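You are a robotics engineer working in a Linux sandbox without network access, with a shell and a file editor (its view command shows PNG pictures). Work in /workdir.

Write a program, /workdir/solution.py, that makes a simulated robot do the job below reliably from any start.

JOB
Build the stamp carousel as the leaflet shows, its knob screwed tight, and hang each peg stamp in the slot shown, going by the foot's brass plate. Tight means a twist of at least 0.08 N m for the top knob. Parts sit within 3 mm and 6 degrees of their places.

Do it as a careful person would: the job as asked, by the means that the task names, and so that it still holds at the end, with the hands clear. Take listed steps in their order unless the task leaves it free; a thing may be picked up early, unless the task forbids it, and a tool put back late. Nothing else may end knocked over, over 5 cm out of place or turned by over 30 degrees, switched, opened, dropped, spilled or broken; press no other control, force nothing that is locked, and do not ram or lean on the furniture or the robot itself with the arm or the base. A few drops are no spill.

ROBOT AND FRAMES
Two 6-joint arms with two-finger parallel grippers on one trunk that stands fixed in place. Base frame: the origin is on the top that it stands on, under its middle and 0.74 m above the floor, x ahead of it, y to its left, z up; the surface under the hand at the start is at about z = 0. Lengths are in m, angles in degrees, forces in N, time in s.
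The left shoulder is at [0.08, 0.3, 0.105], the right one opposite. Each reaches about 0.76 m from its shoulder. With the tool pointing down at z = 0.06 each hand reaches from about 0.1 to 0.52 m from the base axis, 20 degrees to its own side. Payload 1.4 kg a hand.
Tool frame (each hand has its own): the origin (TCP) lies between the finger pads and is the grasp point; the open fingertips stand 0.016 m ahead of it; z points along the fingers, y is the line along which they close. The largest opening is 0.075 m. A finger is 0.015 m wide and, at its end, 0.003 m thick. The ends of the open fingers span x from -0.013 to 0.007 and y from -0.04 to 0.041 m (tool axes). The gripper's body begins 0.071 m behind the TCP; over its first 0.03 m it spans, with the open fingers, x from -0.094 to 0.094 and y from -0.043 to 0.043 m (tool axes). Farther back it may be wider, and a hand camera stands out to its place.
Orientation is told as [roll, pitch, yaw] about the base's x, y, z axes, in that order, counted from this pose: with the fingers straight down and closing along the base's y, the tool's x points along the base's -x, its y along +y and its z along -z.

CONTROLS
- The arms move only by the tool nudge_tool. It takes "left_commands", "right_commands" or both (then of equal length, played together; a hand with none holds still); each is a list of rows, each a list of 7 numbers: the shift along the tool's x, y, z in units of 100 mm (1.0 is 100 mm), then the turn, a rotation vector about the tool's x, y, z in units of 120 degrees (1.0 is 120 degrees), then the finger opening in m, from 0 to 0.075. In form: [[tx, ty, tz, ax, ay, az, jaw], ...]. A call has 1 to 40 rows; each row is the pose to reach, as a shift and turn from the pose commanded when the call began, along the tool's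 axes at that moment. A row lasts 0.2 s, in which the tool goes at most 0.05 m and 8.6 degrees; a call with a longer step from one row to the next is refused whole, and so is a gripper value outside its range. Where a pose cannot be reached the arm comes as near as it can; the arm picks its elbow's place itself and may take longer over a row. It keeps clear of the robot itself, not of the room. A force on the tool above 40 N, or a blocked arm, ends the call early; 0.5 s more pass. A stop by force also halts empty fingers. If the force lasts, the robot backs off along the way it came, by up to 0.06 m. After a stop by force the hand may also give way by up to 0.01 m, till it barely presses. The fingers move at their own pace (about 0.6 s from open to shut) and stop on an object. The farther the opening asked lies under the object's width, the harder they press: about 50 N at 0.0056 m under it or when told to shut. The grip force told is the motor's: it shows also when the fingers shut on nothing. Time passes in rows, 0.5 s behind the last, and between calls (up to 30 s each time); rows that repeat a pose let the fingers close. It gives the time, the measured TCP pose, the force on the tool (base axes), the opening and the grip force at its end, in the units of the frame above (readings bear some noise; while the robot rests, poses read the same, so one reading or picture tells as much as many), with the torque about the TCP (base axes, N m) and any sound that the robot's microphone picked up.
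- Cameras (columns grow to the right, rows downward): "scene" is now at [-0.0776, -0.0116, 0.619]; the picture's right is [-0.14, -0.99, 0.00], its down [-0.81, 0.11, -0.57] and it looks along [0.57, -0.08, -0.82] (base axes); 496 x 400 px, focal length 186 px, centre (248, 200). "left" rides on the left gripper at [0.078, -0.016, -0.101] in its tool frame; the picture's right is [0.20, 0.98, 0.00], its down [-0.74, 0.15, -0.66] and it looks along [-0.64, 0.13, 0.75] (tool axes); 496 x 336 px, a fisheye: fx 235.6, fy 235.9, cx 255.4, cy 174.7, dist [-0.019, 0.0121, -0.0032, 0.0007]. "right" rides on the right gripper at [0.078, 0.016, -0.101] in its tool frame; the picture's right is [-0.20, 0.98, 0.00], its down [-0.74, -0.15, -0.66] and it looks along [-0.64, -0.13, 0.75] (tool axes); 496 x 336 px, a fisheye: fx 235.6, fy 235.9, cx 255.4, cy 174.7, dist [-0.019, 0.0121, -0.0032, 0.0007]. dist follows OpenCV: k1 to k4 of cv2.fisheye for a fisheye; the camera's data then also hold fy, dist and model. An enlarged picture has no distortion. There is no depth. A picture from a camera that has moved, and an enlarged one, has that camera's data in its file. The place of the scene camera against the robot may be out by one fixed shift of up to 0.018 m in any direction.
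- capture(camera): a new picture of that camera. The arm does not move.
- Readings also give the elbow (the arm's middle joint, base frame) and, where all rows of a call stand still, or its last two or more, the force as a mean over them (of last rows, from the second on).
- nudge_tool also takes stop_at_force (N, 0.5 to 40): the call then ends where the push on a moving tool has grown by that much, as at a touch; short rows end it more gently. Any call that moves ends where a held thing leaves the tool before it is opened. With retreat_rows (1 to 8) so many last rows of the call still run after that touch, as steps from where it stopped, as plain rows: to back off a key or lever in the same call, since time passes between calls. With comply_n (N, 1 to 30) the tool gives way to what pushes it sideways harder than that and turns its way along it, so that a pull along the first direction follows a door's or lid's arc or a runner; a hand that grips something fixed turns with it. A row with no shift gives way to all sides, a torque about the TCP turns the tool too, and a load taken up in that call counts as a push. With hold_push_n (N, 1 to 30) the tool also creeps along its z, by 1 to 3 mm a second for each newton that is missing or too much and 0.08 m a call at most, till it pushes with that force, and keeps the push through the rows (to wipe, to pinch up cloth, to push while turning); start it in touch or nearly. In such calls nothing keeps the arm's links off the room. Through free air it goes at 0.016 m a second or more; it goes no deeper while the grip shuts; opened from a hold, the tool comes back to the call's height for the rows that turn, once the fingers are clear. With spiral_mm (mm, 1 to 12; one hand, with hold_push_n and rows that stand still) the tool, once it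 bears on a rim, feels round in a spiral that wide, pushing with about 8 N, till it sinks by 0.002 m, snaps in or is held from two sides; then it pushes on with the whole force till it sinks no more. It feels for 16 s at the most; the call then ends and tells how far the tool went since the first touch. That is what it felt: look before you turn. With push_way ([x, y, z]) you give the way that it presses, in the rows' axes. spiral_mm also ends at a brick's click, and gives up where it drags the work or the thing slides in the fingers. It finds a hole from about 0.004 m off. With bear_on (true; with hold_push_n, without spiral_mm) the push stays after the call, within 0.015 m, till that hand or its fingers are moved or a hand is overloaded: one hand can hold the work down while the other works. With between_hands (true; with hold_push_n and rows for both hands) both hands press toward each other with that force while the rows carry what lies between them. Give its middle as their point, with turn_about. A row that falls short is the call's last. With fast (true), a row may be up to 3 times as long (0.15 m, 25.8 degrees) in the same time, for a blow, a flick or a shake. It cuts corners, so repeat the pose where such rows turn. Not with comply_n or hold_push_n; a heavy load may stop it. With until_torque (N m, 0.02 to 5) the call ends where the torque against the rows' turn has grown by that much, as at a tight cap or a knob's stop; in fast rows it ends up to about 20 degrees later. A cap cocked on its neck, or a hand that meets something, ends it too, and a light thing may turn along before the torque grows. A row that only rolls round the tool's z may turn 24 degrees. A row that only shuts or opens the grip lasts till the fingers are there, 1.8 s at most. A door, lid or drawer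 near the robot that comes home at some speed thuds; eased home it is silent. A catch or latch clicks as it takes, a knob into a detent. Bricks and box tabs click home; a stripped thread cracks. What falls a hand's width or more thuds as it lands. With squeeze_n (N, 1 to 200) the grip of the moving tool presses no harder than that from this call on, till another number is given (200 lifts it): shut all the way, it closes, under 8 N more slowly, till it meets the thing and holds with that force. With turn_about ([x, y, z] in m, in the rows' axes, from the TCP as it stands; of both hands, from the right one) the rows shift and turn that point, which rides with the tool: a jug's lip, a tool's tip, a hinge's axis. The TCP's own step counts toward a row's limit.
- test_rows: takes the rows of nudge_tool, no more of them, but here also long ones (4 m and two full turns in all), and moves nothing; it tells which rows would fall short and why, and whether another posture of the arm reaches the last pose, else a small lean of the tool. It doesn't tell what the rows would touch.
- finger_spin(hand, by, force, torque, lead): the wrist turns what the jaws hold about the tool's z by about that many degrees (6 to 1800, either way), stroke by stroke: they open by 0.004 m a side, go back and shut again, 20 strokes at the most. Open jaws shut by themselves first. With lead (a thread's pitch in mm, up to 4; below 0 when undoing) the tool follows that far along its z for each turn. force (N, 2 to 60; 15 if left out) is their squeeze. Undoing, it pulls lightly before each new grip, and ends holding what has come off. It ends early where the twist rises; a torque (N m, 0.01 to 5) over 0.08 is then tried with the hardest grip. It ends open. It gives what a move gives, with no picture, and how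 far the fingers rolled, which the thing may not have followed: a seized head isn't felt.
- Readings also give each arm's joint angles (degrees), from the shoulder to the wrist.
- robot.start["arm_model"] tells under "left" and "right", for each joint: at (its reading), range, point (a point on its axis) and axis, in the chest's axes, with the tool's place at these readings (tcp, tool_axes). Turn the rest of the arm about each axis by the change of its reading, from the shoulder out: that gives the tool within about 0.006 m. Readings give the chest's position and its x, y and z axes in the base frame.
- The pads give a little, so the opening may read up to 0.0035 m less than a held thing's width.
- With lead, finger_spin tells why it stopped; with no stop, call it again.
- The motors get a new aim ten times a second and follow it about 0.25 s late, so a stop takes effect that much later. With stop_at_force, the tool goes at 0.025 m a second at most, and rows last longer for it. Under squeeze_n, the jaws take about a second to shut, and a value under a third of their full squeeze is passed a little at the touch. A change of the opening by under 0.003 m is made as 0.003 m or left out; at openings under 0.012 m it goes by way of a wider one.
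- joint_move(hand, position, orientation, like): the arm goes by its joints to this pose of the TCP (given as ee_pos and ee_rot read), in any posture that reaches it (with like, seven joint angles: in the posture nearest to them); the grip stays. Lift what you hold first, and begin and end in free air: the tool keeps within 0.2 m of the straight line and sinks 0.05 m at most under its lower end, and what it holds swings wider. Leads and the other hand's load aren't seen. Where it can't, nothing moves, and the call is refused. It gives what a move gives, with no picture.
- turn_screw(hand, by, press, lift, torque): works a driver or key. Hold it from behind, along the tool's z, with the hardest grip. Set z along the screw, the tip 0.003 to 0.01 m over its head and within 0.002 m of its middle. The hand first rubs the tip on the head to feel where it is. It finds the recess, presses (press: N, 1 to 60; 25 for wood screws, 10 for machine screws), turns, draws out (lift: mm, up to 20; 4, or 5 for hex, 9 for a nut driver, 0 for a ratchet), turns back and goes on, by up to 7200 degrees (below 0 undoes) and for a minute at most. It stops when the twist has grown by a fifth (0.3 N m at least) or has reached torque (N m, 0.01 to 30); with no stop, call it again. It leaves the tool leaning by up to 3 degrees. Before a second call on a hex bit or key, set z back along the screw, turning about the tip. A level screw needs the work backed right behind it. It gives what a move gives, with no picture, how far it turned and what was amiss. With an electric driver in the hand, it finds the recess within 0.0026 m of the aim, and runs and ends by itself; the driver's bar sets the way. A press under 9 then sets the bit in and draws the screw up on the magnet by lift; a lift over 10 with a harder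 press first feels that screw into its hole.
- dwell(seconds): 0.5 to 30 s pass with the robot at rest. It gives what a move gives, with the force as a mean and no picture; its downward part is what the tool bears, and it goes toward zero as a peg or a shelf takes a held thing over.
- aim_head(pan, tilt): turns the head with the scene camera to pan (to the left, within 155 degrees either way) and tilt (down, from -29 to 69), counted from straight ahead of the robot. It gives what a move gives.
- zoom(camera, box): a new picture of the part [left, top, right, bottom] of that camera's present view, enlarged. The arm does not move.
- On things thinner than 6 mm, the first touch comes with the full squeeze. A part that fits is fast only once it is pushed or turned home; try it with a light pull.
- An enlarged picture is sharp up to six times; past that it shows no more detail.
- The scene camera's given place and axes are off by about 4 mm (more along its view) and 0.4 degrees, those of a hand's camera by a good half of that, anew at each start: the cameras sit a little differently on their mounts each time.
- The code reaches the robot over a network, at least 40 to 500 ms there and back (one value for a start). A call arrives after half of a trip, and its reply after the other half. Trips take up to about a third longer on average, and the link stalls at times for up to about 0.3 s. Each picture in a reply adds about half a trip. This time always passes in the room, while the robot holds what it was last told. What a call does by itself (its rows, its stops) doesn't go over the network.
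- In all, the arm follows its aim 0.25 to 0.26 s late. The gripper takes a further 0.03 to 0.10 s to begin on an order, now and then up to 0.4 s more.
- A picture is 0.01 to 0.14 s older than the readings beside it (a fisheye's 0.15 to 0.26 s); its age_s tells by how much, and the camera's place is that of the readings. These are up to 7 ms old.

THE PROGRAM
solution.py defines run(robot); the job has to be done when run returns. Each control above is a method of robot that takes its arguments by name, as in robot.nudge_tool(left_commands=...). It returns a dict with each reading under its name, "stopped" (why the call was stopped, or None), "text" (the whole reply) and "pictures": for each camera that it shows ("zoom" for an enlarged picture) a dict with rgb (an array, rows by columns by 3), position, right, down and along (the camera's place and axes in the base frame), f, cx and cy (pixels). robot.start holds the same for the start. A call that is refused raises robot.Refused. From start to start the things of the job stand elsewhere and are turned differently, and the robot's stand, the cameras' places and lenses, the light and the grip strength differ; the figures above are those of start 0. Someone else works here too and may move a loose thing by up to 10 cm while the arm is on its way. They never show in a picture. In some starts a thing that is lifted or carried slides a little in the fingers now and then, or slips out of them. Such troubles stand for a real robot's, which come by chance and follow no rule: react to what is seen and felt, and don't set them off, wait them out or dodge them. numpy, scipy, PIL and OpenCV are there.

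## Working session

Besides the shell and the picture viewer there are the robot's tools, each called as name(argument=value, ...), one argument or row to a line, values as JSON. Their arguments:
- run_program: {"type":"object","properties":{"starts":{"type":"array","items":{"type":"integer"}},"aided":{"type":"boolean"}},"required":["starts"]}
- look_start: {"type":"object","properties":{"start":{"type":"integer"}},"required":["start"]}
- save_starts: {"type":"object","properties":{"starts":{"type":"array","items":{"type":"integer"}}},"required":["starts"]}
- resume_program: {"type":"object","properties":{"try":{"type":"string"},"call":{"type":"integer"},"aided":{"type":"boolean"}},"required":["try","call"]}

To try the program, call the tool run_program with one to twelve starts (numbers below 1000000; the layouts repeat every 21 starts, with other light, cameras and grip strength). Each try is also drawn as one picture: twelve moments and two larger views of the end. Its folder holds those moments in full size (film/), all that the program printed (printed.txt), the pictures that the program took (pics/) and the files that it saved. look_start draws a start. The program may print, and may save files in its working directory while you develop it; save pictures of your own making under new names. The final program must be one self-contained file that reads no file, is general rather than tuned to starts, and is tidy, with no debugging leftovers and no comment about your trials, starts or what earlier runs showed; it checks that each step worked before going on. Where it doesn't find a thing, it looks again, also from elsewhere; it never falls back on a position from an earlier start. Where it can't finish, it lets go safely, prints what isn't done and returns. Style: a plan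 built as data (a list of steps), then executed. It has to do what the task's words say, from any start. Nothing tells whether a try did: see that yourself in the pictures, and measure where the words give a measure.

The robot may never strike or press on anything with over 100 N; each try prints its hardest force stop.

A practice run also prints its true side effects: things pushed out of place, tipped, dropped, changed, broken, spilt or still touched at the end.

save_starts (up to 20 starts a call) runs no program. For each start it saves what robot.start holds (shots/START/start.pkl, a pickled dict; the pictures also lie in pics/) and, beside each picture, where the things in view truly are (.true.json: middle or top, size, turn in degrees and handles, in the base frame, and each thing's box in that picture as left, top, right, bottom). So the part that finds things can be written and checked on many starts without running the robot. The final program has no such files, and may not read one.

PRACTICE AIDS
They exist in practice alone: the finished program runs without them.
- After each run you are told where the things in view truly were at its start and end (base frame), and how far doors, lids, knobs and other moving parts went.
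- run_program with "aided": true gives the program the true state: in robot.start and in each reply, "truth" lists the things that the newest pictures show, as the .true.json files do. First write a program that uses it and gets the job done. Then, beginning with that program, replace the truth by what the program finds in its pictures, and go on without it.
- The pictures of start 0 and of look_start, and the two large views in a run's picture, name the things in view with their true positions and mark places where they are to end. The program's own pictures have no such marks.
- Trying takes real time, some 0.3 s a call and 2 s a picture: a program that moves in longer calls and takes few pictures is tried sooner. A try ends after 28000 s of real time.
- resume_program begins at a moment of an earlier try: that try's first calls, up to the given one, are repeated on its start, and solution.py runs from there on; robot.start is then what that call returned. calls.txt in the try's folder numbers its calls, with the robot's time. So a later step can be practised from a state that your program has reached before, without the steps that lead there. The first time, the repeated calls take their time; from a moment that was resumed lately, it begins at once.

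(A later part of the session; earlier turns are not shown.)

```bash
cd /workdir && wc -l src/*.py && cat src/a_*.py src/b_*.py src/c_*.py
```

```text
  115 src/a_geom.py
  125 src/b_shapes.py
  191 src/c_view.py
   73 src/d_match.py
  197 src/e_belief.py
  141 src/f_arm.py
  230 src/g_world.py
  110 src/h_find.py
  143 src/i_space.py
  201 src/j_grips.py
  114 src/k_moves.py
   95 src/l_look.py
  165 src/m_work.py
  130 src/n_plan.py
 2030 total
from contextlib import contextmanager

import cv2
import numpy as np
from scipy.spatial.transform import Rotation

MM = 1e-3
DEG = np.pi / 180
UP = np.array([0.0, 0.0, 1.0])


# ---------------------------------------------------------------- geometry

def vec(*values):
    return np.array(values, float)


def norm(v):
    return float(np.linalg.norm(v))


def unit(v):
    return v / max(norm(v), 1e-12)


def skew(v):
    return np.array([[0, -v[2], v[1]], [v[2], 0, -v[0]], [-v[1], v[0], 0]])


def rot(v):
    """Rotation matrix of a rotation vector."""
    return cv2.Rodrigues(np.asarray(v, float))[0]


def rotvec(R):
    return Rotation.from_matrix(R).as_rotvec()


def rot_x(a):
    c, s = np.cos(a), np.sin(a)
    return np.array([[1, 0, 0], [0, c, -s], [0, s, c]])


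def rot_y(a):
    c, s = np.cos(a), np.sin(a)
    return np.array([[c, 0, s], [0, 1, 0], [-s, 0, c]])


def rot_z(a):
    c, s = np.cos(a), np.sin(a)
    return np.array([[c, -s, 0], [s, c, 0], [0, 0, 1]])


def level(angle):
    """Horizontal unit vector at this azimuth."""
    return vec(np.cos(angle), np.sin(angle), 0)


def azimuth(v):
    return float(np.arctan2(v[1], v[0]))


def wrap(angle, period=2 * np.pi):
    return (angle + period / 2) % period - period / 2


def angle_between(a, b):
    return float(np.arctan2(norm(np.cross(a, b)), a @ b))


def turn_onto(a, b):
    """The least rotation that takes direction a to direction b."""
    return rot(unit(np.cross(a, b)) * angle_between(a, b))


def orthonormal(R):
    u, _, vt = np.linalg.svd(R)
    return u @ vt


class Pose:
    """A rigid placement: x -> R x + p."""

    def __init__(self, p=(0, 0, 0), R=None):
        self.p = np.array(p, float)
        self.R = np.eye(3) if R is None else R

    def __matmul__(self, other):
        return Pose(self.R @ other.p + self.p, self.R @ other.R)

    def __call__(self, points):
        return np.asarray(points) @ self.R.T + self.p

    def inverse(self):
        return Pose(-self.R.T @ self.p, self.R.T)

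    def shifted(self, by):
        return Pose(self.p + by, self.R)

    def nudged(self, twist):
        """Shifted by twist[:3] and turned about its own origin by twist[3:], in the parent's axes."""
        return Pose(self.p + twist[:3], rot(twist[3:]) @ self.R)

    def twist_to(self, other):
        return np.r_[other.p - self.p, rotvec(other.R @ self.R.T)]

    @property
    def axis(self):
        return self.R[:, 2]


def upright(pose):
    return pose.axis[2] > 0.9


# ---------------------------------------------------------------- shapes of the parts (given in mm)

class Piece:
    """One simple solid of a part: convex ('hull'), a flat cut-out ('plate') or a flat patch ('mark').

    Above its `crown` a piece is a glossy dome, whose outline is hard to see.
    """

    def __init__(self, kind, material, points, thickness=0.0, facing=1, crown=np.inf):
        self.kind, self.material, self.facing, self.crown = kind, material, facing, crown * MM
        self.points = np.array(points, float) * MM
        self.thickness = thickness * MM
        low, high = self.points.min(0), self.points.max(0)
        self.centre = (low + high) / 2
        self.radius = norm(high - low) / 2
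        self.half_height = (high[2] - low[2]) / 2


def circle(radius, z, count=48):
    a = np.arange(count) * 2 * np.pi / count
    return np.c_[radius * np.cos(a), radius * np.sin(a), np.full(count, z)]


def square(side, z):
    return np.array([[x * side / 2, y * side / 2, z] for x, y in ((1, 1), (-1, 1), (-1, -1), (1, -1))])


def turned(material, profile, count=48, crown=np.inf):
    return Piece('hull', material, np.vstack([circle(r, z, count) for r, z in profile]), crown=crown)


def slotted_disc(radius, slots, first, width, inner, mouth, z):
    points = []
    half, edge = width / 2, width / 2 + mouth
    rim = np.sqrt(radius ** 2 - edge ** 2)
    slot = np.array([[rim, -edge, z], [rim - mouth, -half, z], [inner, -half, z],
                     [inner, half, z], [rim - mouth, half, z], [rim, edge, z]])
    side = np.arcsin(edge / radius)
    for k in range(slots):
        a = first + k * 2 * np.pi / slots
        points += list(slot @ rot_z(a).T)
        for b in np.linspace(a + side, a + 2 * np.pi / slots - side, 72 // slots)[1:-1]:
            points.append(radius * level(b) + z * UP)
    return points


def foot_shape(d):
    return [turned('foot', [(d['R'], d['z0']), (d['R'], d['h'] - d['c']), (d['R'] - d['c2'], d['h'])], 96),
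            Piece('mark', 'brass', [[d['x1'], d['w'], d['h']], [d['x0'], d['w'], d['h']], [d['x0'], -d['w'], d['h']], [d['x1'], -d['w'], d['h']]]),
            Piece('hull', 'steel', np.vstack([square(d['s'], d['h']), square(d['s'], d['z1']), square(d['s2'], d['z2'])])),
            turned('steel', [(d['r'], d['z2']), (d['r'], d['z3'] - 1), (d['r'] - 1, d['z3'])], 24)]


def ring_shape(material, d):
    return [turned(material, [(d['r'] - d['c'], 0), (d['r'], d['c']), (d['r'], d['h'] - d['c']), (d['r'] - d['c'], d['h'])]),
            Piece('mark', 'hole', circle(d['b'], d['h'])), Piece('mark', 'hole', circle(d['b'], 0), facing=-1)]


def wheel_shape(slots, first, d):
    return [Piece('plate', 'wood', slotted_disc(d['R'], slots, first, d['w'], d['i'], d['m'], d['t']), d['t']),
            turned('hub', [(d['r'], d['t']), (d['r'], d['h'] - 0.5), (d['r'] - 0.5, d['h'])]),
            Piece('mark', 'hole', square(d['s'], d['h'])), Piece('mark', 'hole', square(d['s'], 0), facing=-1)]


def stamp_shape(colour, d):
    return [turned('wood', [(d['R'], d['z0']), (d['R'], d['z1']), (d['R'] * 0.6, d['z2'])]),
            turned('wood', [(d['n'], d['z2']), (d['n'], d['z3'])], 24),
            turned(colour, [(d['r'] - 0.7, d['z3']), (d['r'], d['z3'] + 0.9), (d['r'], d['z4']),
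                            (0.83 * d['r'], d['z5'] - 1.8), (0.45 * d['r'], d['z5'])], crown=d['z4'] + 2)]


def knob_shape(d):
    return [turned('black', [(d['b'], 0), (d['b'], d['z0'])]),
            turned('black', [(d['r'] - d['c'], d['z0']), (d['r'], d['z0'] + d['c']), (d['r'], d['h'] - d['c']), (d['r'] - d['c'], d['h'])])]


DIM = dict(
    foot=dict(R=56, h=12, z0=1.5, c=2.0, c2=3.0, x0=29.8, x1=46.2, w=19.3, s=8, z1=131.7, s2=5, z2=135.2, r=2.86, z3=146),
    collar=dict(r=13, h=8, c=0.6, b=6.7), sleeve=dict(r=10.3, h=36, c=0.5, b=6.65),
    lwheel=dict(R=83, w=9.6, i=61.4, m=3.4, t=4, r=11.8, h=18, s=8.6),
    swheel=dict(R=54.5, w=9.6, i=32.9, m=3.4, t=4, r=11.8, h=18, s=8.6),
    lstamp=dict(R=13.88, z0=2.1, z1=13.6, z2=15.5, n=4, z3=33.2, r=9.93, z4=46.5, z5=52.2),
    sstamp=dict(R=10, z0=1.8, z1=9.3, z2=11.2, n=4, z3=27.55, r=8.47, z4=40.6, z5=46.4),
    knob=dict(b=8.5, z0=6, r=13.1, c=2.6, h=23.4))
LARGE = ('red', 'orange', 'yellow', 'green', 'teal', 'blue', 'purple', 'pink')
SMALL = ('white', 'black', 'grey', 'brown')
PART_NAMES = ('foot', 'lwheel', 'swheel') + LARGE + ('brown', 'black', 'white', 'grey', 'collar1', 'collar2', 'sleeve1', 'sleeve2', 'knob')
# Number of slots, angle of the first from the square's side, and the radius at which a stamp hangs.
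SLOTS = dict(lwheel=(8, np.pi / 8, 66 * MM), swheel=(4, 0.0, 37.6 * MM))


def shape_of(name, D=DIM):
    if name == 'foot': return foot_shape(D['foot'])
    if name.startswith('collar'): return ring_shape('brass', D['collar'])
    if name.startswith('sleeve'): return ring_shape('black', D['sleeve'])
    if name == 'lwheel': return wheel_shape(8, np.pi / 8, D['lwheel'])
    if name == 'swheel': return wheel_shape(4, 0, D['swheel'])
    if name == 'knob': return knob_shape(D['knob'])
    return stamp_shape(name, D['lstamp' if name in LARGE else 'sstamp'])


def box(x, y, z):
    return Piece('hull', 'robot', [[a, b, c] for a in x for b in y for c in z])


# A finger in the tool's frame: (z, x of its back edge, thickness), and its silhouette in the hand's own camera.
FINGER_SECTIONS = ((16, -7, 2.8), (-12, -31, 7.6), (-36, -55, 17.5), (-54, -94, 27), (-70, -94, 28))
FINGER_RIM = ((5.9, 22.9, -49.6), (5.9, 14.6, -29.6), (5.9, 7.3, -11.6), (5.9, 5.9, -3.6), (5.9, 4.1, 6.4), (5.9, 2.7, 14.4),
              (3.6, 1.5, 18.2), (-2.4, 0, 15.7), (-9.8, 0.7, 13.4), (-16, 0.7, 6.4), (-24.7, 0.7, -5.6), (-33.9, 0.7, -19.6))


def finger_shape(side):
    rings = [[[x, side * y, z] for x in (back, 7) for y in (0, thick)] for z, back, thick in FINGER_SECTIONS]
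    return [Piece('hull', 'robot', a + b) for a, b in zip(rings, rings[1:])]


def rim_shape(side):
    return [Piece('rim', 'finger', np.array(FINGER_RIM) * [1, side, 1])]


def palm_shape(side):
    """The gripper's body, its motor and its camera."""
    return [box((-94, 7), (-43, 43), (-92, -62)), box((-96, -14), (-30, 30), (-200, -92)),
            box((-14, 74), (min(0, -16 * side) - 5, max(0, -16 * side) + 5), (-128, -112)),
            box((72, 104), (-18 * side - 15, -18 * side + 15), (-128, -96))]
# ---------------------------------------------------------------- pictures and outlines

class View:
    """One picture with its lens. `stated` is the camera's pose as the robot reports it."""

    def __init__(self, picture):
        self.rgb = np.asarray(picture['rgb'])
        self.height, self.width = self.rgb.shape[:2]
        axes = np.array([picture['right'], picture['down'], picture['along']], float).T
        self.stated = Pose(picture['position'], orthonormal(axes))
        self.f = vec(picture['f'], picture.get('fy', picture['f']))
        self.dist = picture['dist'] if picture.get('model') == 'fisheye' else None
        self.centre = vec(picture['cx'], picture['cy']) - 0.5
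        x, y = (np.maximum(self.centre, vec(self.width, self.height) - self.centre) + 40) / self.f if self.dist is None else (2.6, 2.6)
        self.planes = np.array([unit(vec(*plane)) for plane in ((1, 0, x), (-1, 0, x), (0, 1, y), (0, -1, y))])

    def project(self, X):
        """Pixels of points given in the camera's frame."""
        X = np.asarray(X)
        if self.dist is None:
            return X[..., :2] / np.maximum(X[..., 2:], 1e-3) * self.f + self.centre
        r = np.maximum(np.hypot(X[..., 0], X[..., 1]), 1e-9)
        t = np.minimum(np.arctan2(r, X[..., 2]), 1.6)
        k, t2 = self.dist, t * t
        bent = t * (1 + t2 * (k[0] + t2 * (k[1] + t2 * (k[2] + t2 * k[3]))))
        return X[..., :2] * (bent / r)[..., None] * self.f + self.centre

    def polygon(self, X):
        """A polygon in the camera's frame as a contour for drawing, in eighths of a pixel."""
        if self.dist is not None:
            rays = X / np.linalg.norm(X, axis=1, keepdims=True)
            X = (rays[:, None] + np.arange(0, 1, 0.125)[:, None] * (np.roll(rays, -1, 0) - rays)[:, None]).reshape(-1, 3)
        return np.round(self.project(X) * 8).astype(np.int32)

    def shows(self, uv, border=2):
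        inside = ((uv[..., 0] > border) & (uv[..., 0] < self.width - 1 - border)
                  & (uv[..., 1] > border) & (uv[..., 1] < self.height - 1 - border))
        if self.dist is not None:
            inside &= np.linalg.norm(uv - self.centre, axis=-1) < 250
        return inside


def sample(image, uv):
    """The image's values at these pixels (any leading shape)."""
    flat = uv.reshape(-1, 2).astype(np.float32)
    count = len(flat)
    flat = np.vstack([flat, np.zeros((-count % 256 or 256, 2), np.float32)]).reshape(-1, 256, 2)
    values = cv2.remap(image, flat, None, cv2.INTER_LINEAR, borderMode=cv2.BORDER_REPLICATE)
    return values.reshape(-1, *image.shape[2:])[:count].reshape(uv.shape[:-1] + image.shape[2:])


def clipped(X, planes):
    """The part of a closed polygon that lies within these planes through the origin."""
    for plane in planes:
        depth = X @ plane
        if len(X) and depth.min() < 0:
            after = np.roll(depth, -1)
            cuts = (depth < 0) != (after < 0)
            crossing = X + (depth / np.where(cuts, depth - after, 1))[:, None] * (np.roll(X, -1, 0) - X)
            X = np.stack([X, crossing], 1)[np.c_[depth >= 0, cuts]]
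    return X


class Outline:
    """A piece as the camera sees it: samples along its silhouette, the area that it covers, and its depth along rays."""

    def __init__(self, piece, in_camera, view):
        self.piece, self.pose, self.valid = piece, in_camera, False
        self.distance = norm(in_camera(piece.centre))
        if (view.planes @ in_camera(piece.centre)).min() < -piece.radius:
            return
        start, end = self.silhouette(in_camera.inverse().p)
        areas = [piece.points - share * piece.thickness * UP for share in (0, 0.5, 1)] if piece.thickness else [start]
        self.faces = [view.polygon(X) for X in (clipped(in_camera(area), view.planes) for area in areas) if len(X) > 2]
        if not self.faces:
            return
        self.low, self.high = np.vstack(self.faces).min(0) / 8, np.vstack(self.faces).max(0) / 8
        self.spread_samples(in_camera(start), in_camera(end), view)
        if piece.kind == 'plate':
            self.free &= ~self.covers(self.uv + 2.5 * self.normal, view)
        self.valid = True

    def silhouette(self, eye):
        """Starts and ends of the edges that bound the piece, clockwise as seen from the eye."""
        piece = self.piece
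        if piece.kind == 'hull':
            nearest = piece.centre + np.clip(eye[2] - piece.centre[2], -piece.half_height, piece.half_height) * UP
            ahead = (piece.points - eye) @ turn_onto(UP, nearest - eye)
            flat = (ahead[:, :2] / ahead[:, 2:].clip(1e-4)).astype(np.float32)
            start = piece.points[cv2.convexHull(flat, returnPoints=False)[:, 0]]
            return start, np.roll(start, -1, 0)
        start, end = piece.points.copy(), np.roll(piece.points, -1, 0)
        if piece.kind == 'rim':
            return (start[:-1], end[:-1]) if np.cross(start - eye, end - eye).sum(0) @ (piece.centre - eye) > 0 else (end[:-1], start[:-1])
        above = eye[2] > piece.points[0, 2] - piece.thickness / 2
        if piece.kind == 'mark' and above != (piece.facing > 0):
            return start[:0], end[:0]
        lower = (np.sum(np.cross(end - start, UP) * (eye - start), 1) > 0) == above
        start[lower, 2] -= piece.thickness
        end[lower, 2] -= piece.thickness
        return (end, start) if above else (start, end)

    def spread_samples(self, start, end, view):
        """Evenly spaced samples on the stretches of these edges that are in view, with their outward normals."""
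        d0, d1 = start @ view.planes.T, end @ view.planes.T
        cut = d0 / np.where(d0 == d1, 1e-12, d0 - d1)
        first, last = np.where(d0 < 0, np.where(d1 < 0, 1, cut), 0).max(1), np.where(d1 < 0, np.where(d0 < 0, 0, cut), 1).min(1)
        way = end - start
        a, b = start + first[:, None] * way, start + last[:, None] * way
        length = np.linalg.norm(view.project(b) - view.project(a), axis=1) * (last > first)
        total = np.r_[0, np.cumsum(length)]
        count = int(np.clip(total[-1] / 4, 12, 260 if self.piece.kind == 'plate' else 110))
        at = (np.arange(count) + 0.5) * total[-1] / count
        edge = np.clip(np.searchsorted(total, at) - 1, 0, len(length) - 1)
        share = (at - total[edge]) / np.maximum(length[edge], 1e-9)
        near, far = share * np.linalg.norm(a[edge], axis=1), (1 - share) * np.linalg.norm(b[edge], axis=1)
        self.X = a[edge] + (near / (near + far))[:, None] * (b - a)[edge]
        self.uv = view.project(self.X)
        tangent = view.project(self.X + 1e-3 * way[edge]) - self.uv
        self.normal = np.c_[tangent[:, 1], -tangent[:, 0]] / np.linalg.norm(tangent, axis=1, keepdims=True).clip(1e-12)
        self.spacing = total[-1] / count
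        self.glossy = (self.X - self.pose.p) @ self.pose.axis > self.piece.crown
        self.free = view.shows(self.uv, 4) & (total[-1] > 0)

    def covers(self, uv, view, grow=0):
        """Which of these pixels lie within the outline."""
        hit = np.all((uv >= self.low - grow) & (uv <= self.high + grow), axis=1)
        if hit.any():
            mask = self.mask(view, grow)
            ij = np.clip(np.round(uv[hit]).astype(int), 0, [view.width - 1, view.height - 1])
            hit[hit] = mask[ij[:, 1], ij[:, 0]] > 0
        return hit

    def mask(self, view, grow=0):
        mask = np.zeros((view.height, view.width), np.uint8)
        for face in self.faces:
            cv2.fillPoly(mask, [face], 1, shift=3)
        if grow:
            cv2.polylines(mask, self.faces, True, int(grow > 0), int(2 * abs(grow) + 1), shift=3)
        return mask

    def encloses(self, X):
        """Which of these points lie within a round piece."""
        offset = self.pose.inverse()(X) - self.piece.centre
        return (np.abs(offset[:, 2]) < self.piece.half_height) & (np.hypot(offset[:, 0], offset[:, 1]) < self.piece.points[:, 0].max())

    def depth(self, rays):
        """How far along these unit rays the piece lies."""
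        centre, axis = self.pose(self.piece.centre), self.pose.axis
        slope = rays @ axis
        if self.piece.radius > 0.04 and self.piece.half_height < 0.01:
            return np.clip((centre @ axis) / np.where(np.abs(slope) < 1e-3, 1e-3, slope),
                           self.distance - self.piece.radius, self.distance + self.piece.radius)
        along = (slope * (rays @ centre) - centre @ axis) / np.maximum(1 - slope ** 2, 1e-3)
        return rays @ centre + slope * np.clip(along, -self.piece.half_height, self.piece.half_height)


def outlines(view, camera, bodies):
    """Outlines of bodies {name: (shape, pose)}, each with `free` telling which samples are in sight."""
    found = []
    to_camera = camera.inverse()
    for name, (shape, pose) in bodies.items():
        for piece in shape:
            outline = Outline(piece, to_camera @ pose, view)
            if outline.valid:
                outline.name = name
                found.append(outline)
    uv = np.vstack([o.uv + 1.5 * o.normal for o in found] or [np.zeros((0, 2))])
    X = np.vstack([o.X for o in found] or [np.zeros((0, 3))])
    distance = np.linalg.norm(X, axis=1)
    owner = np.concatenate([np.full(len(o.uv), k) for k, o in enumerate(found)] or [[]])
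    body = np.array([o.name for o in found])[owner.astype(int)] if found else owner
    is_mark = np.array([o.piece.kind == 'mark' for o in found], bool)[owner.astype(int)]
    material = np.array([o.piece.material for o in found])[owner.astype(int)] if found else owner
    hidden = np.zeros(len(uv), bool)
    for k, other in enumerate(found):
        if other.piece.kind in ('mark', 'rim'):
            continue
        robot = other.piece.material == 'robot'
        hit = other.covers(uv, view, grow=int(1 + 0.002 * view.f[0] / other.distance) if robot else 1) & (owner != k)
        if hit.any():
            slack = np.where(is_mark[hit] & (body[hit] == other.name), 0.012, 0.0)
            nearer = other.depth(X[hit] / distance[hit, None]) < distance[hit] - slack
            within = (material[hit] == 'steel') & other.encloses(X[hit])
            hidden[hit] |= nearer | robot | within | (material[hit] == other.piece.material)
    for k, outline in enumerate(found):
        if outline.piece.kind != 'rim':
            outline.free &= ~hidden[owner == k]
    return found
```

```bash
cd /workdir && cat src/d_*.py src/e_*.py
```

```text
# ---------------------------------------------------------------- colours and edges

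# Colours as shares of the table's colour in the same camera.
COLOUR = dict(foot=(0.33, 0.54, 0.49), brass=(0.82, 0.64, 0.27), wood=(0.80, 0.58, 0.38), steel=(0.7, 0.7, 0.7),
              hole=(0.1, 0.1, 0.1), black=(0.22, 0.22, 0.23), finger=(0.27, 0.27, 0.27), hub=(0.22, 0.21, 0.21),
              red=(0.87, 0.26, 0.24), orange=(0.99, 0.50, 0.21), yellow=(1.0, 0.80, 0.22), green=(0.27, 0.62, 0.32),
              teal=(0.21, 0.61, 0.60), blue=(0.25, 0.38, 0.75), purple=(0.49, 0.31, 0.68), pink=(0.98, 0.58, 0.69),
              white=(1.13, 1.10, 1.05), grey=(0.6, 0.6, 0.61), brown=(0.44, 0.29, 0.20))
BRIGHTNESS = dict(hole=(0.0, 1.0), black=(0.0, 0.36), hub=(0.0, 0.4), finger=(0.0, 0.42), steel=(0.25, 1.6), white=(0.75, 2.0), grey=(0.36, 0.75),
                  wood=(0.27, 1.1), brown=(0.15, 0.42))
GLOSSY = LARGE + ('brown', 'foot', 'brass')


def likeness(rgb, material):
    """0 to 1: how well these colours (shares of the table's) suit the material, in light or shade."""
    light = rgb.mean(-1)
    r, g, b = COLOUR[material]
    mean = (r + g + b) / 3
    low, high = BRIGHTNESS.get(material, (0.5 * mean, 1.7 * mean))
    cost = (np.maximum(low - light, 0) ** 2 + np.maximum(light - high, 0) ** 2) / 0.07 ** 2
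    if material == 'hole':
        return np.exp(-0.5 * cost)
    scale = 1 / (light + 0.15)
    u, v = (rgb[..., 0] - rgb[..., 1]) * scale, (rgb[..., 2] - rgb[..., 1]) * scale
    tint = vec(r - g, b - g) / mean
    strength = norm(tint)
    if strength < 0.1:
        return np.exp(-0.5 * (cost + (u * u + v * v) / (0.16 if material == 'hub' else 0.07) ** 2))
    along = (u * tint[0] + v * tint[1]) / strength
    across = (u * tint[1] - v * tint[0]) / strength
    due = strength * light * scale
    off = np.maximum(np.maximum((0.35 if material == 'foot' else 0.8) * due - along, along - 1.3 * due), 0)
    return np.exp(-0.5 * (cost + (off ** 2 + across ** 2) / (0.04 + 0.04 * strength) ** 2))


def contrast(a, b):
    """Difference of two colours, in which tint counts more than shading."""
    d = a - b
    grey = d.mean(-1)
    return np.sqrt(grey ** 2 + 2.5 * np.sum((d - grey[..., None]) ** 2, -1))


def edge_merit(inside, outside, material, core=None, least=0.03):
    """0 to 1: how well a pair of colours suits an edge of this material. Gloss hides the colour at a rim, but not at its `core`."""
    step = contrast(inside, outside) / (0.25 + 0.5 * (inside.mean(-1) + outside.mean(-1)))
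    suits = likeness(inside, material) if core is None else np.maximum(likeness(inside, material), 0.7 * likeness(core, material))
    merit = step ** 2 / (step ** 2 + 0.08 ** 2) * (least + (1 - least) * suits)
    if material == 'hole':
        return merit * (inside.mean(-1) < outside.mean(-1))
    if material == 'white':
        return merit * np.where(inside.mean(-1) > outside.mean(-1), 1.0, 0.4)
    return merit if material in ('steel', 'grey') else merit * (1 - 0.75 * likeness(outside, material))


def edge_candidates(image, uv, normal, material, reach, depth, keep=3):
    """Offsets along each normal at which an edge of the material may lie, and their merits."""
    steps = np.arange(-reach - 3, reach + 4)
    line = uv[:, None] + steps[:, None] * normal[:, None]
    side = 1.2 * normal[:, None, ::-1] * [1, -1]
    profile = (sample(image, line) + sample(image, line + side) + sample(image, line - side)) / 3
    slope = contrast(profile[:, 2:], profile[:, :-2])[:, 1:-1]
    left, middle, right = slope[:, :-2], slope[:, 1:-1], slope[:, 2:]
    core = sample(image, line[:, 3:-3] - (depth[:, None] * normal)[:, None]) if material in GLOSSY else None
    merit = edge_merit((profile[:, :-6] + profile[:, 1:-5]) / 2, (profile[:, 6:] + profile[:, 5:-1]) / 2, material, core,
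                       0.25 if reach <= 6 else 0.03)
    strongest = cv2.dilate(slope.astype(np.float32), np.ones((1, 9), np.uint8))[:, 1:-1]
    merit *= ((middle >= left) & (middle > right)) * (middle / np.maximum(strongest, 1e-6))
    offset = steps[3:-3] + 0.5 * (right - left) / np.maximum(2 * middle - left - right, 1e-6)
    best = np.argsort(-merit, 1)[:, :keep]
    merit = np.take_along_axis(merit, best, 1)
    return np.where(merit > 0, np.take_along_axis(offset, best, 1), 0.0), merit


# ---------------------------------------------------------------- estimation

def covariance(sigma):
    """A list of standard deviations as a covariance matrix; a matrix stays as it is."""
    sigma = np.asarray(sigma, float)
    return sigma if sigma.ndim == 2 else np.diag(sigma ** 2)


class Belief:
    """Named blocks of unknowns with one joint Gaussian."""

    def __init__(self):
        self.x, self.P, self.at = np.zeros(0), np.zeros((0, 0)), {}

    def reset(self, name, sigma, value=0.0):
        """Starts a block anew, independent of all else."""
        if name not in self.at:
            self.at[name] = slice(len(self.x), len(self.x) + len(sigma))
            self.x, self.P = np.pad(self.x, (0, len(sigma))), np.pad(self.P, (0, len(sigma)))
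        at = self.at[name]
        self.x[at], self.P[at], self.P[:, at] = value, 0.0, 0.0
        self.P[at, at] = covariance(sigma)

    def loosened(self, sigmas):
        """The covariance with more doubt in these blocks, given as {name: sigma}."""
        P = self.P.copy()
        for name, sigma in sigmas.items():
            P[self.at[name], self.at[name]] += covariance(sigma)
        return P

    def loosen(self, name, sigma):
        self.P = self.loosened({name: sigma})

    def fade(self, name, share, sigma):
        """Keeps only this share of what is known of a block whose lasting spread is `sigma`."""
        at = self.at[name]
        self.x[at] *= share
        self.P[at] *= share
        self.P[:, at] *= share
        self.loosen(name, np.asarray(sigma) * np.sqrt(1 - share ** 2))


def conditioned(x, P, H, g):
    """Mean and covariance after evidence with information H and pull g, both taken at x."""
    used = np.flatnonzero(np.abs(H).sum(0) > 0)
    if not len(used):
        return x, P
    H = H[np.ix_(used, used)]
    gain = np.linalg.solve((np.eye(len(used)) + H @ P[np.ix_(used, used)]).T, P[:, used].T).T
    P = P - gain @ H @ P[used]
    return x + gain @ g[used], (P + P.T) / 2


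class Tally:
    """How many samples of a body's outline a picture confirms, contradicts and leaves in doubt.

    `share` is that of the samples with an edge, `likeness` that of those whose edge also has the right colour.
    """

    def __init__(self, found=0.0, against=0.0, vague=0.0, coloured=0.0):
        self.found, self.against, self.count = found, against, found + against + vague
        self.share, self.likeness = found / max(self.count, 1e-9), coloured / max(self.count, 1e-9)


class Trace:
    """The outline samples of one body in one picture, and how they move with the unknowns."""

    def __init__(self, view, name, pieces, camera, camera_slopes, pose, pose_slopes):
        self.name, self.pieces = name, pieces
        self.uv, self.normal, X, self.glossy = (np.concatenate([getattr(o, key)[o.free] for o in pieces]) for key in ('uv', 'normal', 'X', 'glossy'))
        self.material = np.concatenate([[o.piece.material] * o.free.sum() for o in pieces])
        self.weight = np.concatenate([np.full(o.free.sum(), min(1.0, o.spacing / 6)) for o in pieces])
        scale = view.f[0] / np.linalg.norm(X, axis=1)
        self.blur, self.depth = np.maximum(1.0, SHAPE_DOUBT * scale), np.maximum(2.5, 2.2 * MM * scale)
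        swell = np.maximum(0.25, SWELL_DOUBT * scale)
        self.swellings = np.array([swell * (self.material == material) for material in set(self.material)] + [8 * swell * self.glossy]).T
        lens = np.stack([(view.project(X + 1e-6 * e) - self.uv) / 1e-6 for e in np.eye(3)], -1) @ camera.R.T
        arm = camera(X) - pose.p
        self.flow = np.concatenate([lens, np.cross(arm[:, None], lens)], -1)
        self.J = np.einsum('ni,nij->nj', self.normal, self.flow)
        carried = camera_slopes.copy()
        carried[:3] -= skew(pose.p - camera.p) @ camera_slopes[3:]
        self.A = pose_slopes - carried

    def spread(self, P):
        """Root mean square doubt of the samples' places, in pixels."""
        flow = self.flow.reshape(-1, 6)
        return float(np.sqrt(max(np.mean(np.sum(flow @ (self.A @ P @ self.A.T) * flow, 1)), 0)))

    def search(self, image, reach):
        self.offset, self.merit, self.alien = np.zeros((len(self.uv), 3)), np.zeros((len(self.uv), 3)), np.zeros(len(self.uv), bool)
        inside = sample(image, self.uv - self.depth[:, None] * self.normal)
        for material in set(self.material):
            mine = self.material == material
            self.offset[mine], self.merit[mine] = edge_candidates(image, self.uv[mine], self.normal[mine], material, reach, self.depth[mine])
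            self.alien[mine] = likeness(inside[mine], material) < (0 if material == 'steel' else 0.03)
        self.alien &= ~self.glossy

    def tally(self):
        found = self.support > 0.15
        vague = np.where((self.material == 'steel') | self.glossy, 0.15, 0.5)
        coloured = found & (self.merit.max(1) > 0.3)
        return Tally(*(self.weight @ kind for kind in (found, ~found & self.alien, vague * (~found & ~self.alien), coloured)))

    def evidence(self, step, blur):
        """Information and pull on the unknowns from the edges near the outline moved by `step`."""
        miss, blur = self.offset - (self.J @ (self.A @ step))[:, None], np.maximum(self.blur, blur)
        fit = self.merit * np.exp(-0.5 * (miss / blur[:, None]) ** 2)
        self.support = fit.max(1)
        share = fit / (fit.sum(1, keepdims=True) + 0.08)
        weight = share.sum(1)
        target = (share * self.offset).sum(1) / np.maximum(weight, 1e-9)
        weight = weight * self.weight / (0.55 * blur) ** 2
        J = np.c_[self.J, self.swellings]
        H, g = J.T @ (weight[:, None] * J), J.T @ (weight * target)
        kept = np.linalg.inv(np.eye(len(H)) + H * np.r_[MODEL_DOUBT ** 2, np.ones(len(H) - 6)])
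        H, g = (kept @ H)[:6, :6], (kept @ g)[:6]
        return self.A.T @ ((H + H.T) / 2) @ self.A, self.A.T @ g


# What a single picture cannot settle about one body: its shift and turn, a swelling of its outline, and single edges.
MODEL_DOUBT = np.repeat([0.12 * MM, 0.2 * DEG], 3)
SWELL_DOUBT, SHAPE_DOUBT = 0.1 * MM, 0.16 * MM


def coarse_search(image, traces, P):
    """Tries the widest ways in which the outlines may be off. Gives the best step and the doubt that is left."""
    picks = [np.unique(np.linspace(0, len(t.uv) - 1, int(np.clip(t.weight.sum(), 6, 900 / max(len(traces), 6)))).astype(int)) for t in traces]
    flow = np.concatenate([t.flow[k] @ t.A for t, k in zip(traces, picks)])
    uv, normal, material = (np.concatenate([getattr(t, key)[k] for t, k in zip(traces, picks)]) for key in ('uv', 'normal', 'material'))
    used = np.flatnonzero(np.abs(flow).sum((0, 1)) > 0)
    flow, step = flow[:, :, used], np.zeros(len(P))
    for _ in range(5):
        values, vectors = np.linalg.eigh(P[np.ix_(used, used)])
        root = vectors * np.sqrt(np.maximum(values, 0))
        _, size, ways = np.linalg.svd(flow.reshape(-1, len(used)) @ root / np.sqrt(len(uv)), full_matrices=False)
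        if size[0] < 2.5:
            break
        pitch = max(2.0, (np.prod(np.maximum(6 * size[:3], 3)) / 2500) ** (1 / 3), 6 * size[0] / 36)
        axes = [np.arange(-int(3 * s / pitch), int(3 * s / pitch) + 1) * pitch / max(s, 1e-9) for s in size[:3]]
        grid = np.stack(np.meshgrid(*axes), -1).reshape(-1, len(axes))
        grid = grid[np.sum(grid ** 2, 1) < 3.2 ** 2]
        modes = root @ ways[:len(axes)].T
        places = uv + flow @ step[used] + np.einsum('nik,hk->hni', flow @ modes, grid)
        score = -0.25 * np.sum(grid ** 2, 1)
        for kind in set(material):
            mine = material == kind
            across = max(2.0, 0.7 * pitch) * normal[mine]
            merit = edge_merit(sample(image, places[:, mine] - across), sample(image, places[:, mine] + across), kind)
            score += merit.sum(1) * (0.4 if kind in ('steel', 'grey', 'hole') else 1.0)
        reading = np.zeros((len(axes), len(P)))
        reading[:, used] = np.linalg.pinv(root).T.dot(ways[:len(axes)].T).T
        step = step + P @ reading.T @ grid[score.argmax()]
        P = conditioned(step, P, reading.T @ (((size[:3] / (0.6 * pitch)) ** 2)[:, None] * reading), np.zeros(len(P)))[1]
    return step, P


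def fit_picture(x0, P0, view, image, camera_of, bodies_of, measured, aligned=False):
    """Fits the outlines of the `measured` bodies to a picture; `aligned` ones need no wide search.

    camera_of(x) gives the camera's pose and slopes; bodies_of(x) gives {name: (shape, pose, slopes)}.
    Returns the new mean and covariance, and a tally for each body in sight.
    """
    def traces_at(x):
        camera, camera_slopes = camera_of(x)
        bodies = bodies_of(x)
        seen = outlines(view, camera, {name: body[:2] for name, body in bodies.items()})
        traces = []
        for name in measured:
            pieces = [o for o in seen if o.name == name and o.free.any()]
            if sum(o.free.sum() for o in pieces) >= 8:
                traces.append(Trace(view, name, pieces, camera, camera_slopes, *bodies[name][1:]))
        return traces

    x, P, doubt = x0, P0, P0
    traces = traces_at(x)
    if not aligned and any(t.spread(P) > 2.5 for t in traces):
        step, doubt = coarse_search(image, traces, P)
        x = x + step
        traces = traces_at(x)
    for widest, blurs in ((14, (1.0, 0.7, 0.5, 0.35, 0.25)), (5, (0.5, 0.35, 0.25)), (3, (0.3, 0.0, 0.0)))[aligned:]:
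        if not traces:
            return x0, P0, {}
        reach = [int(min(3 * t.spread(doubt) + 2, widest - 1) + np.median(t.blur) ** 1.5) for t in traces]
        for trace, r in zip(traces, reach):
            trace.search(image, r)
        found = x
        for share in blurs:
            parts = [t.evidence(found - x, 0.6 * r * share) for t, r in zip(traces, reach)]
            H, g = sum(p[0] for p in parts), sum(p[1] for p in parts)
            found, P = conditioned(x0, P0, H, g + H @ (x - x0))
        x, last = found, traces
        if widest > 3:
            traces = traces_at(x)
    return x, P, {t.name: t.tally() for t in last}
```

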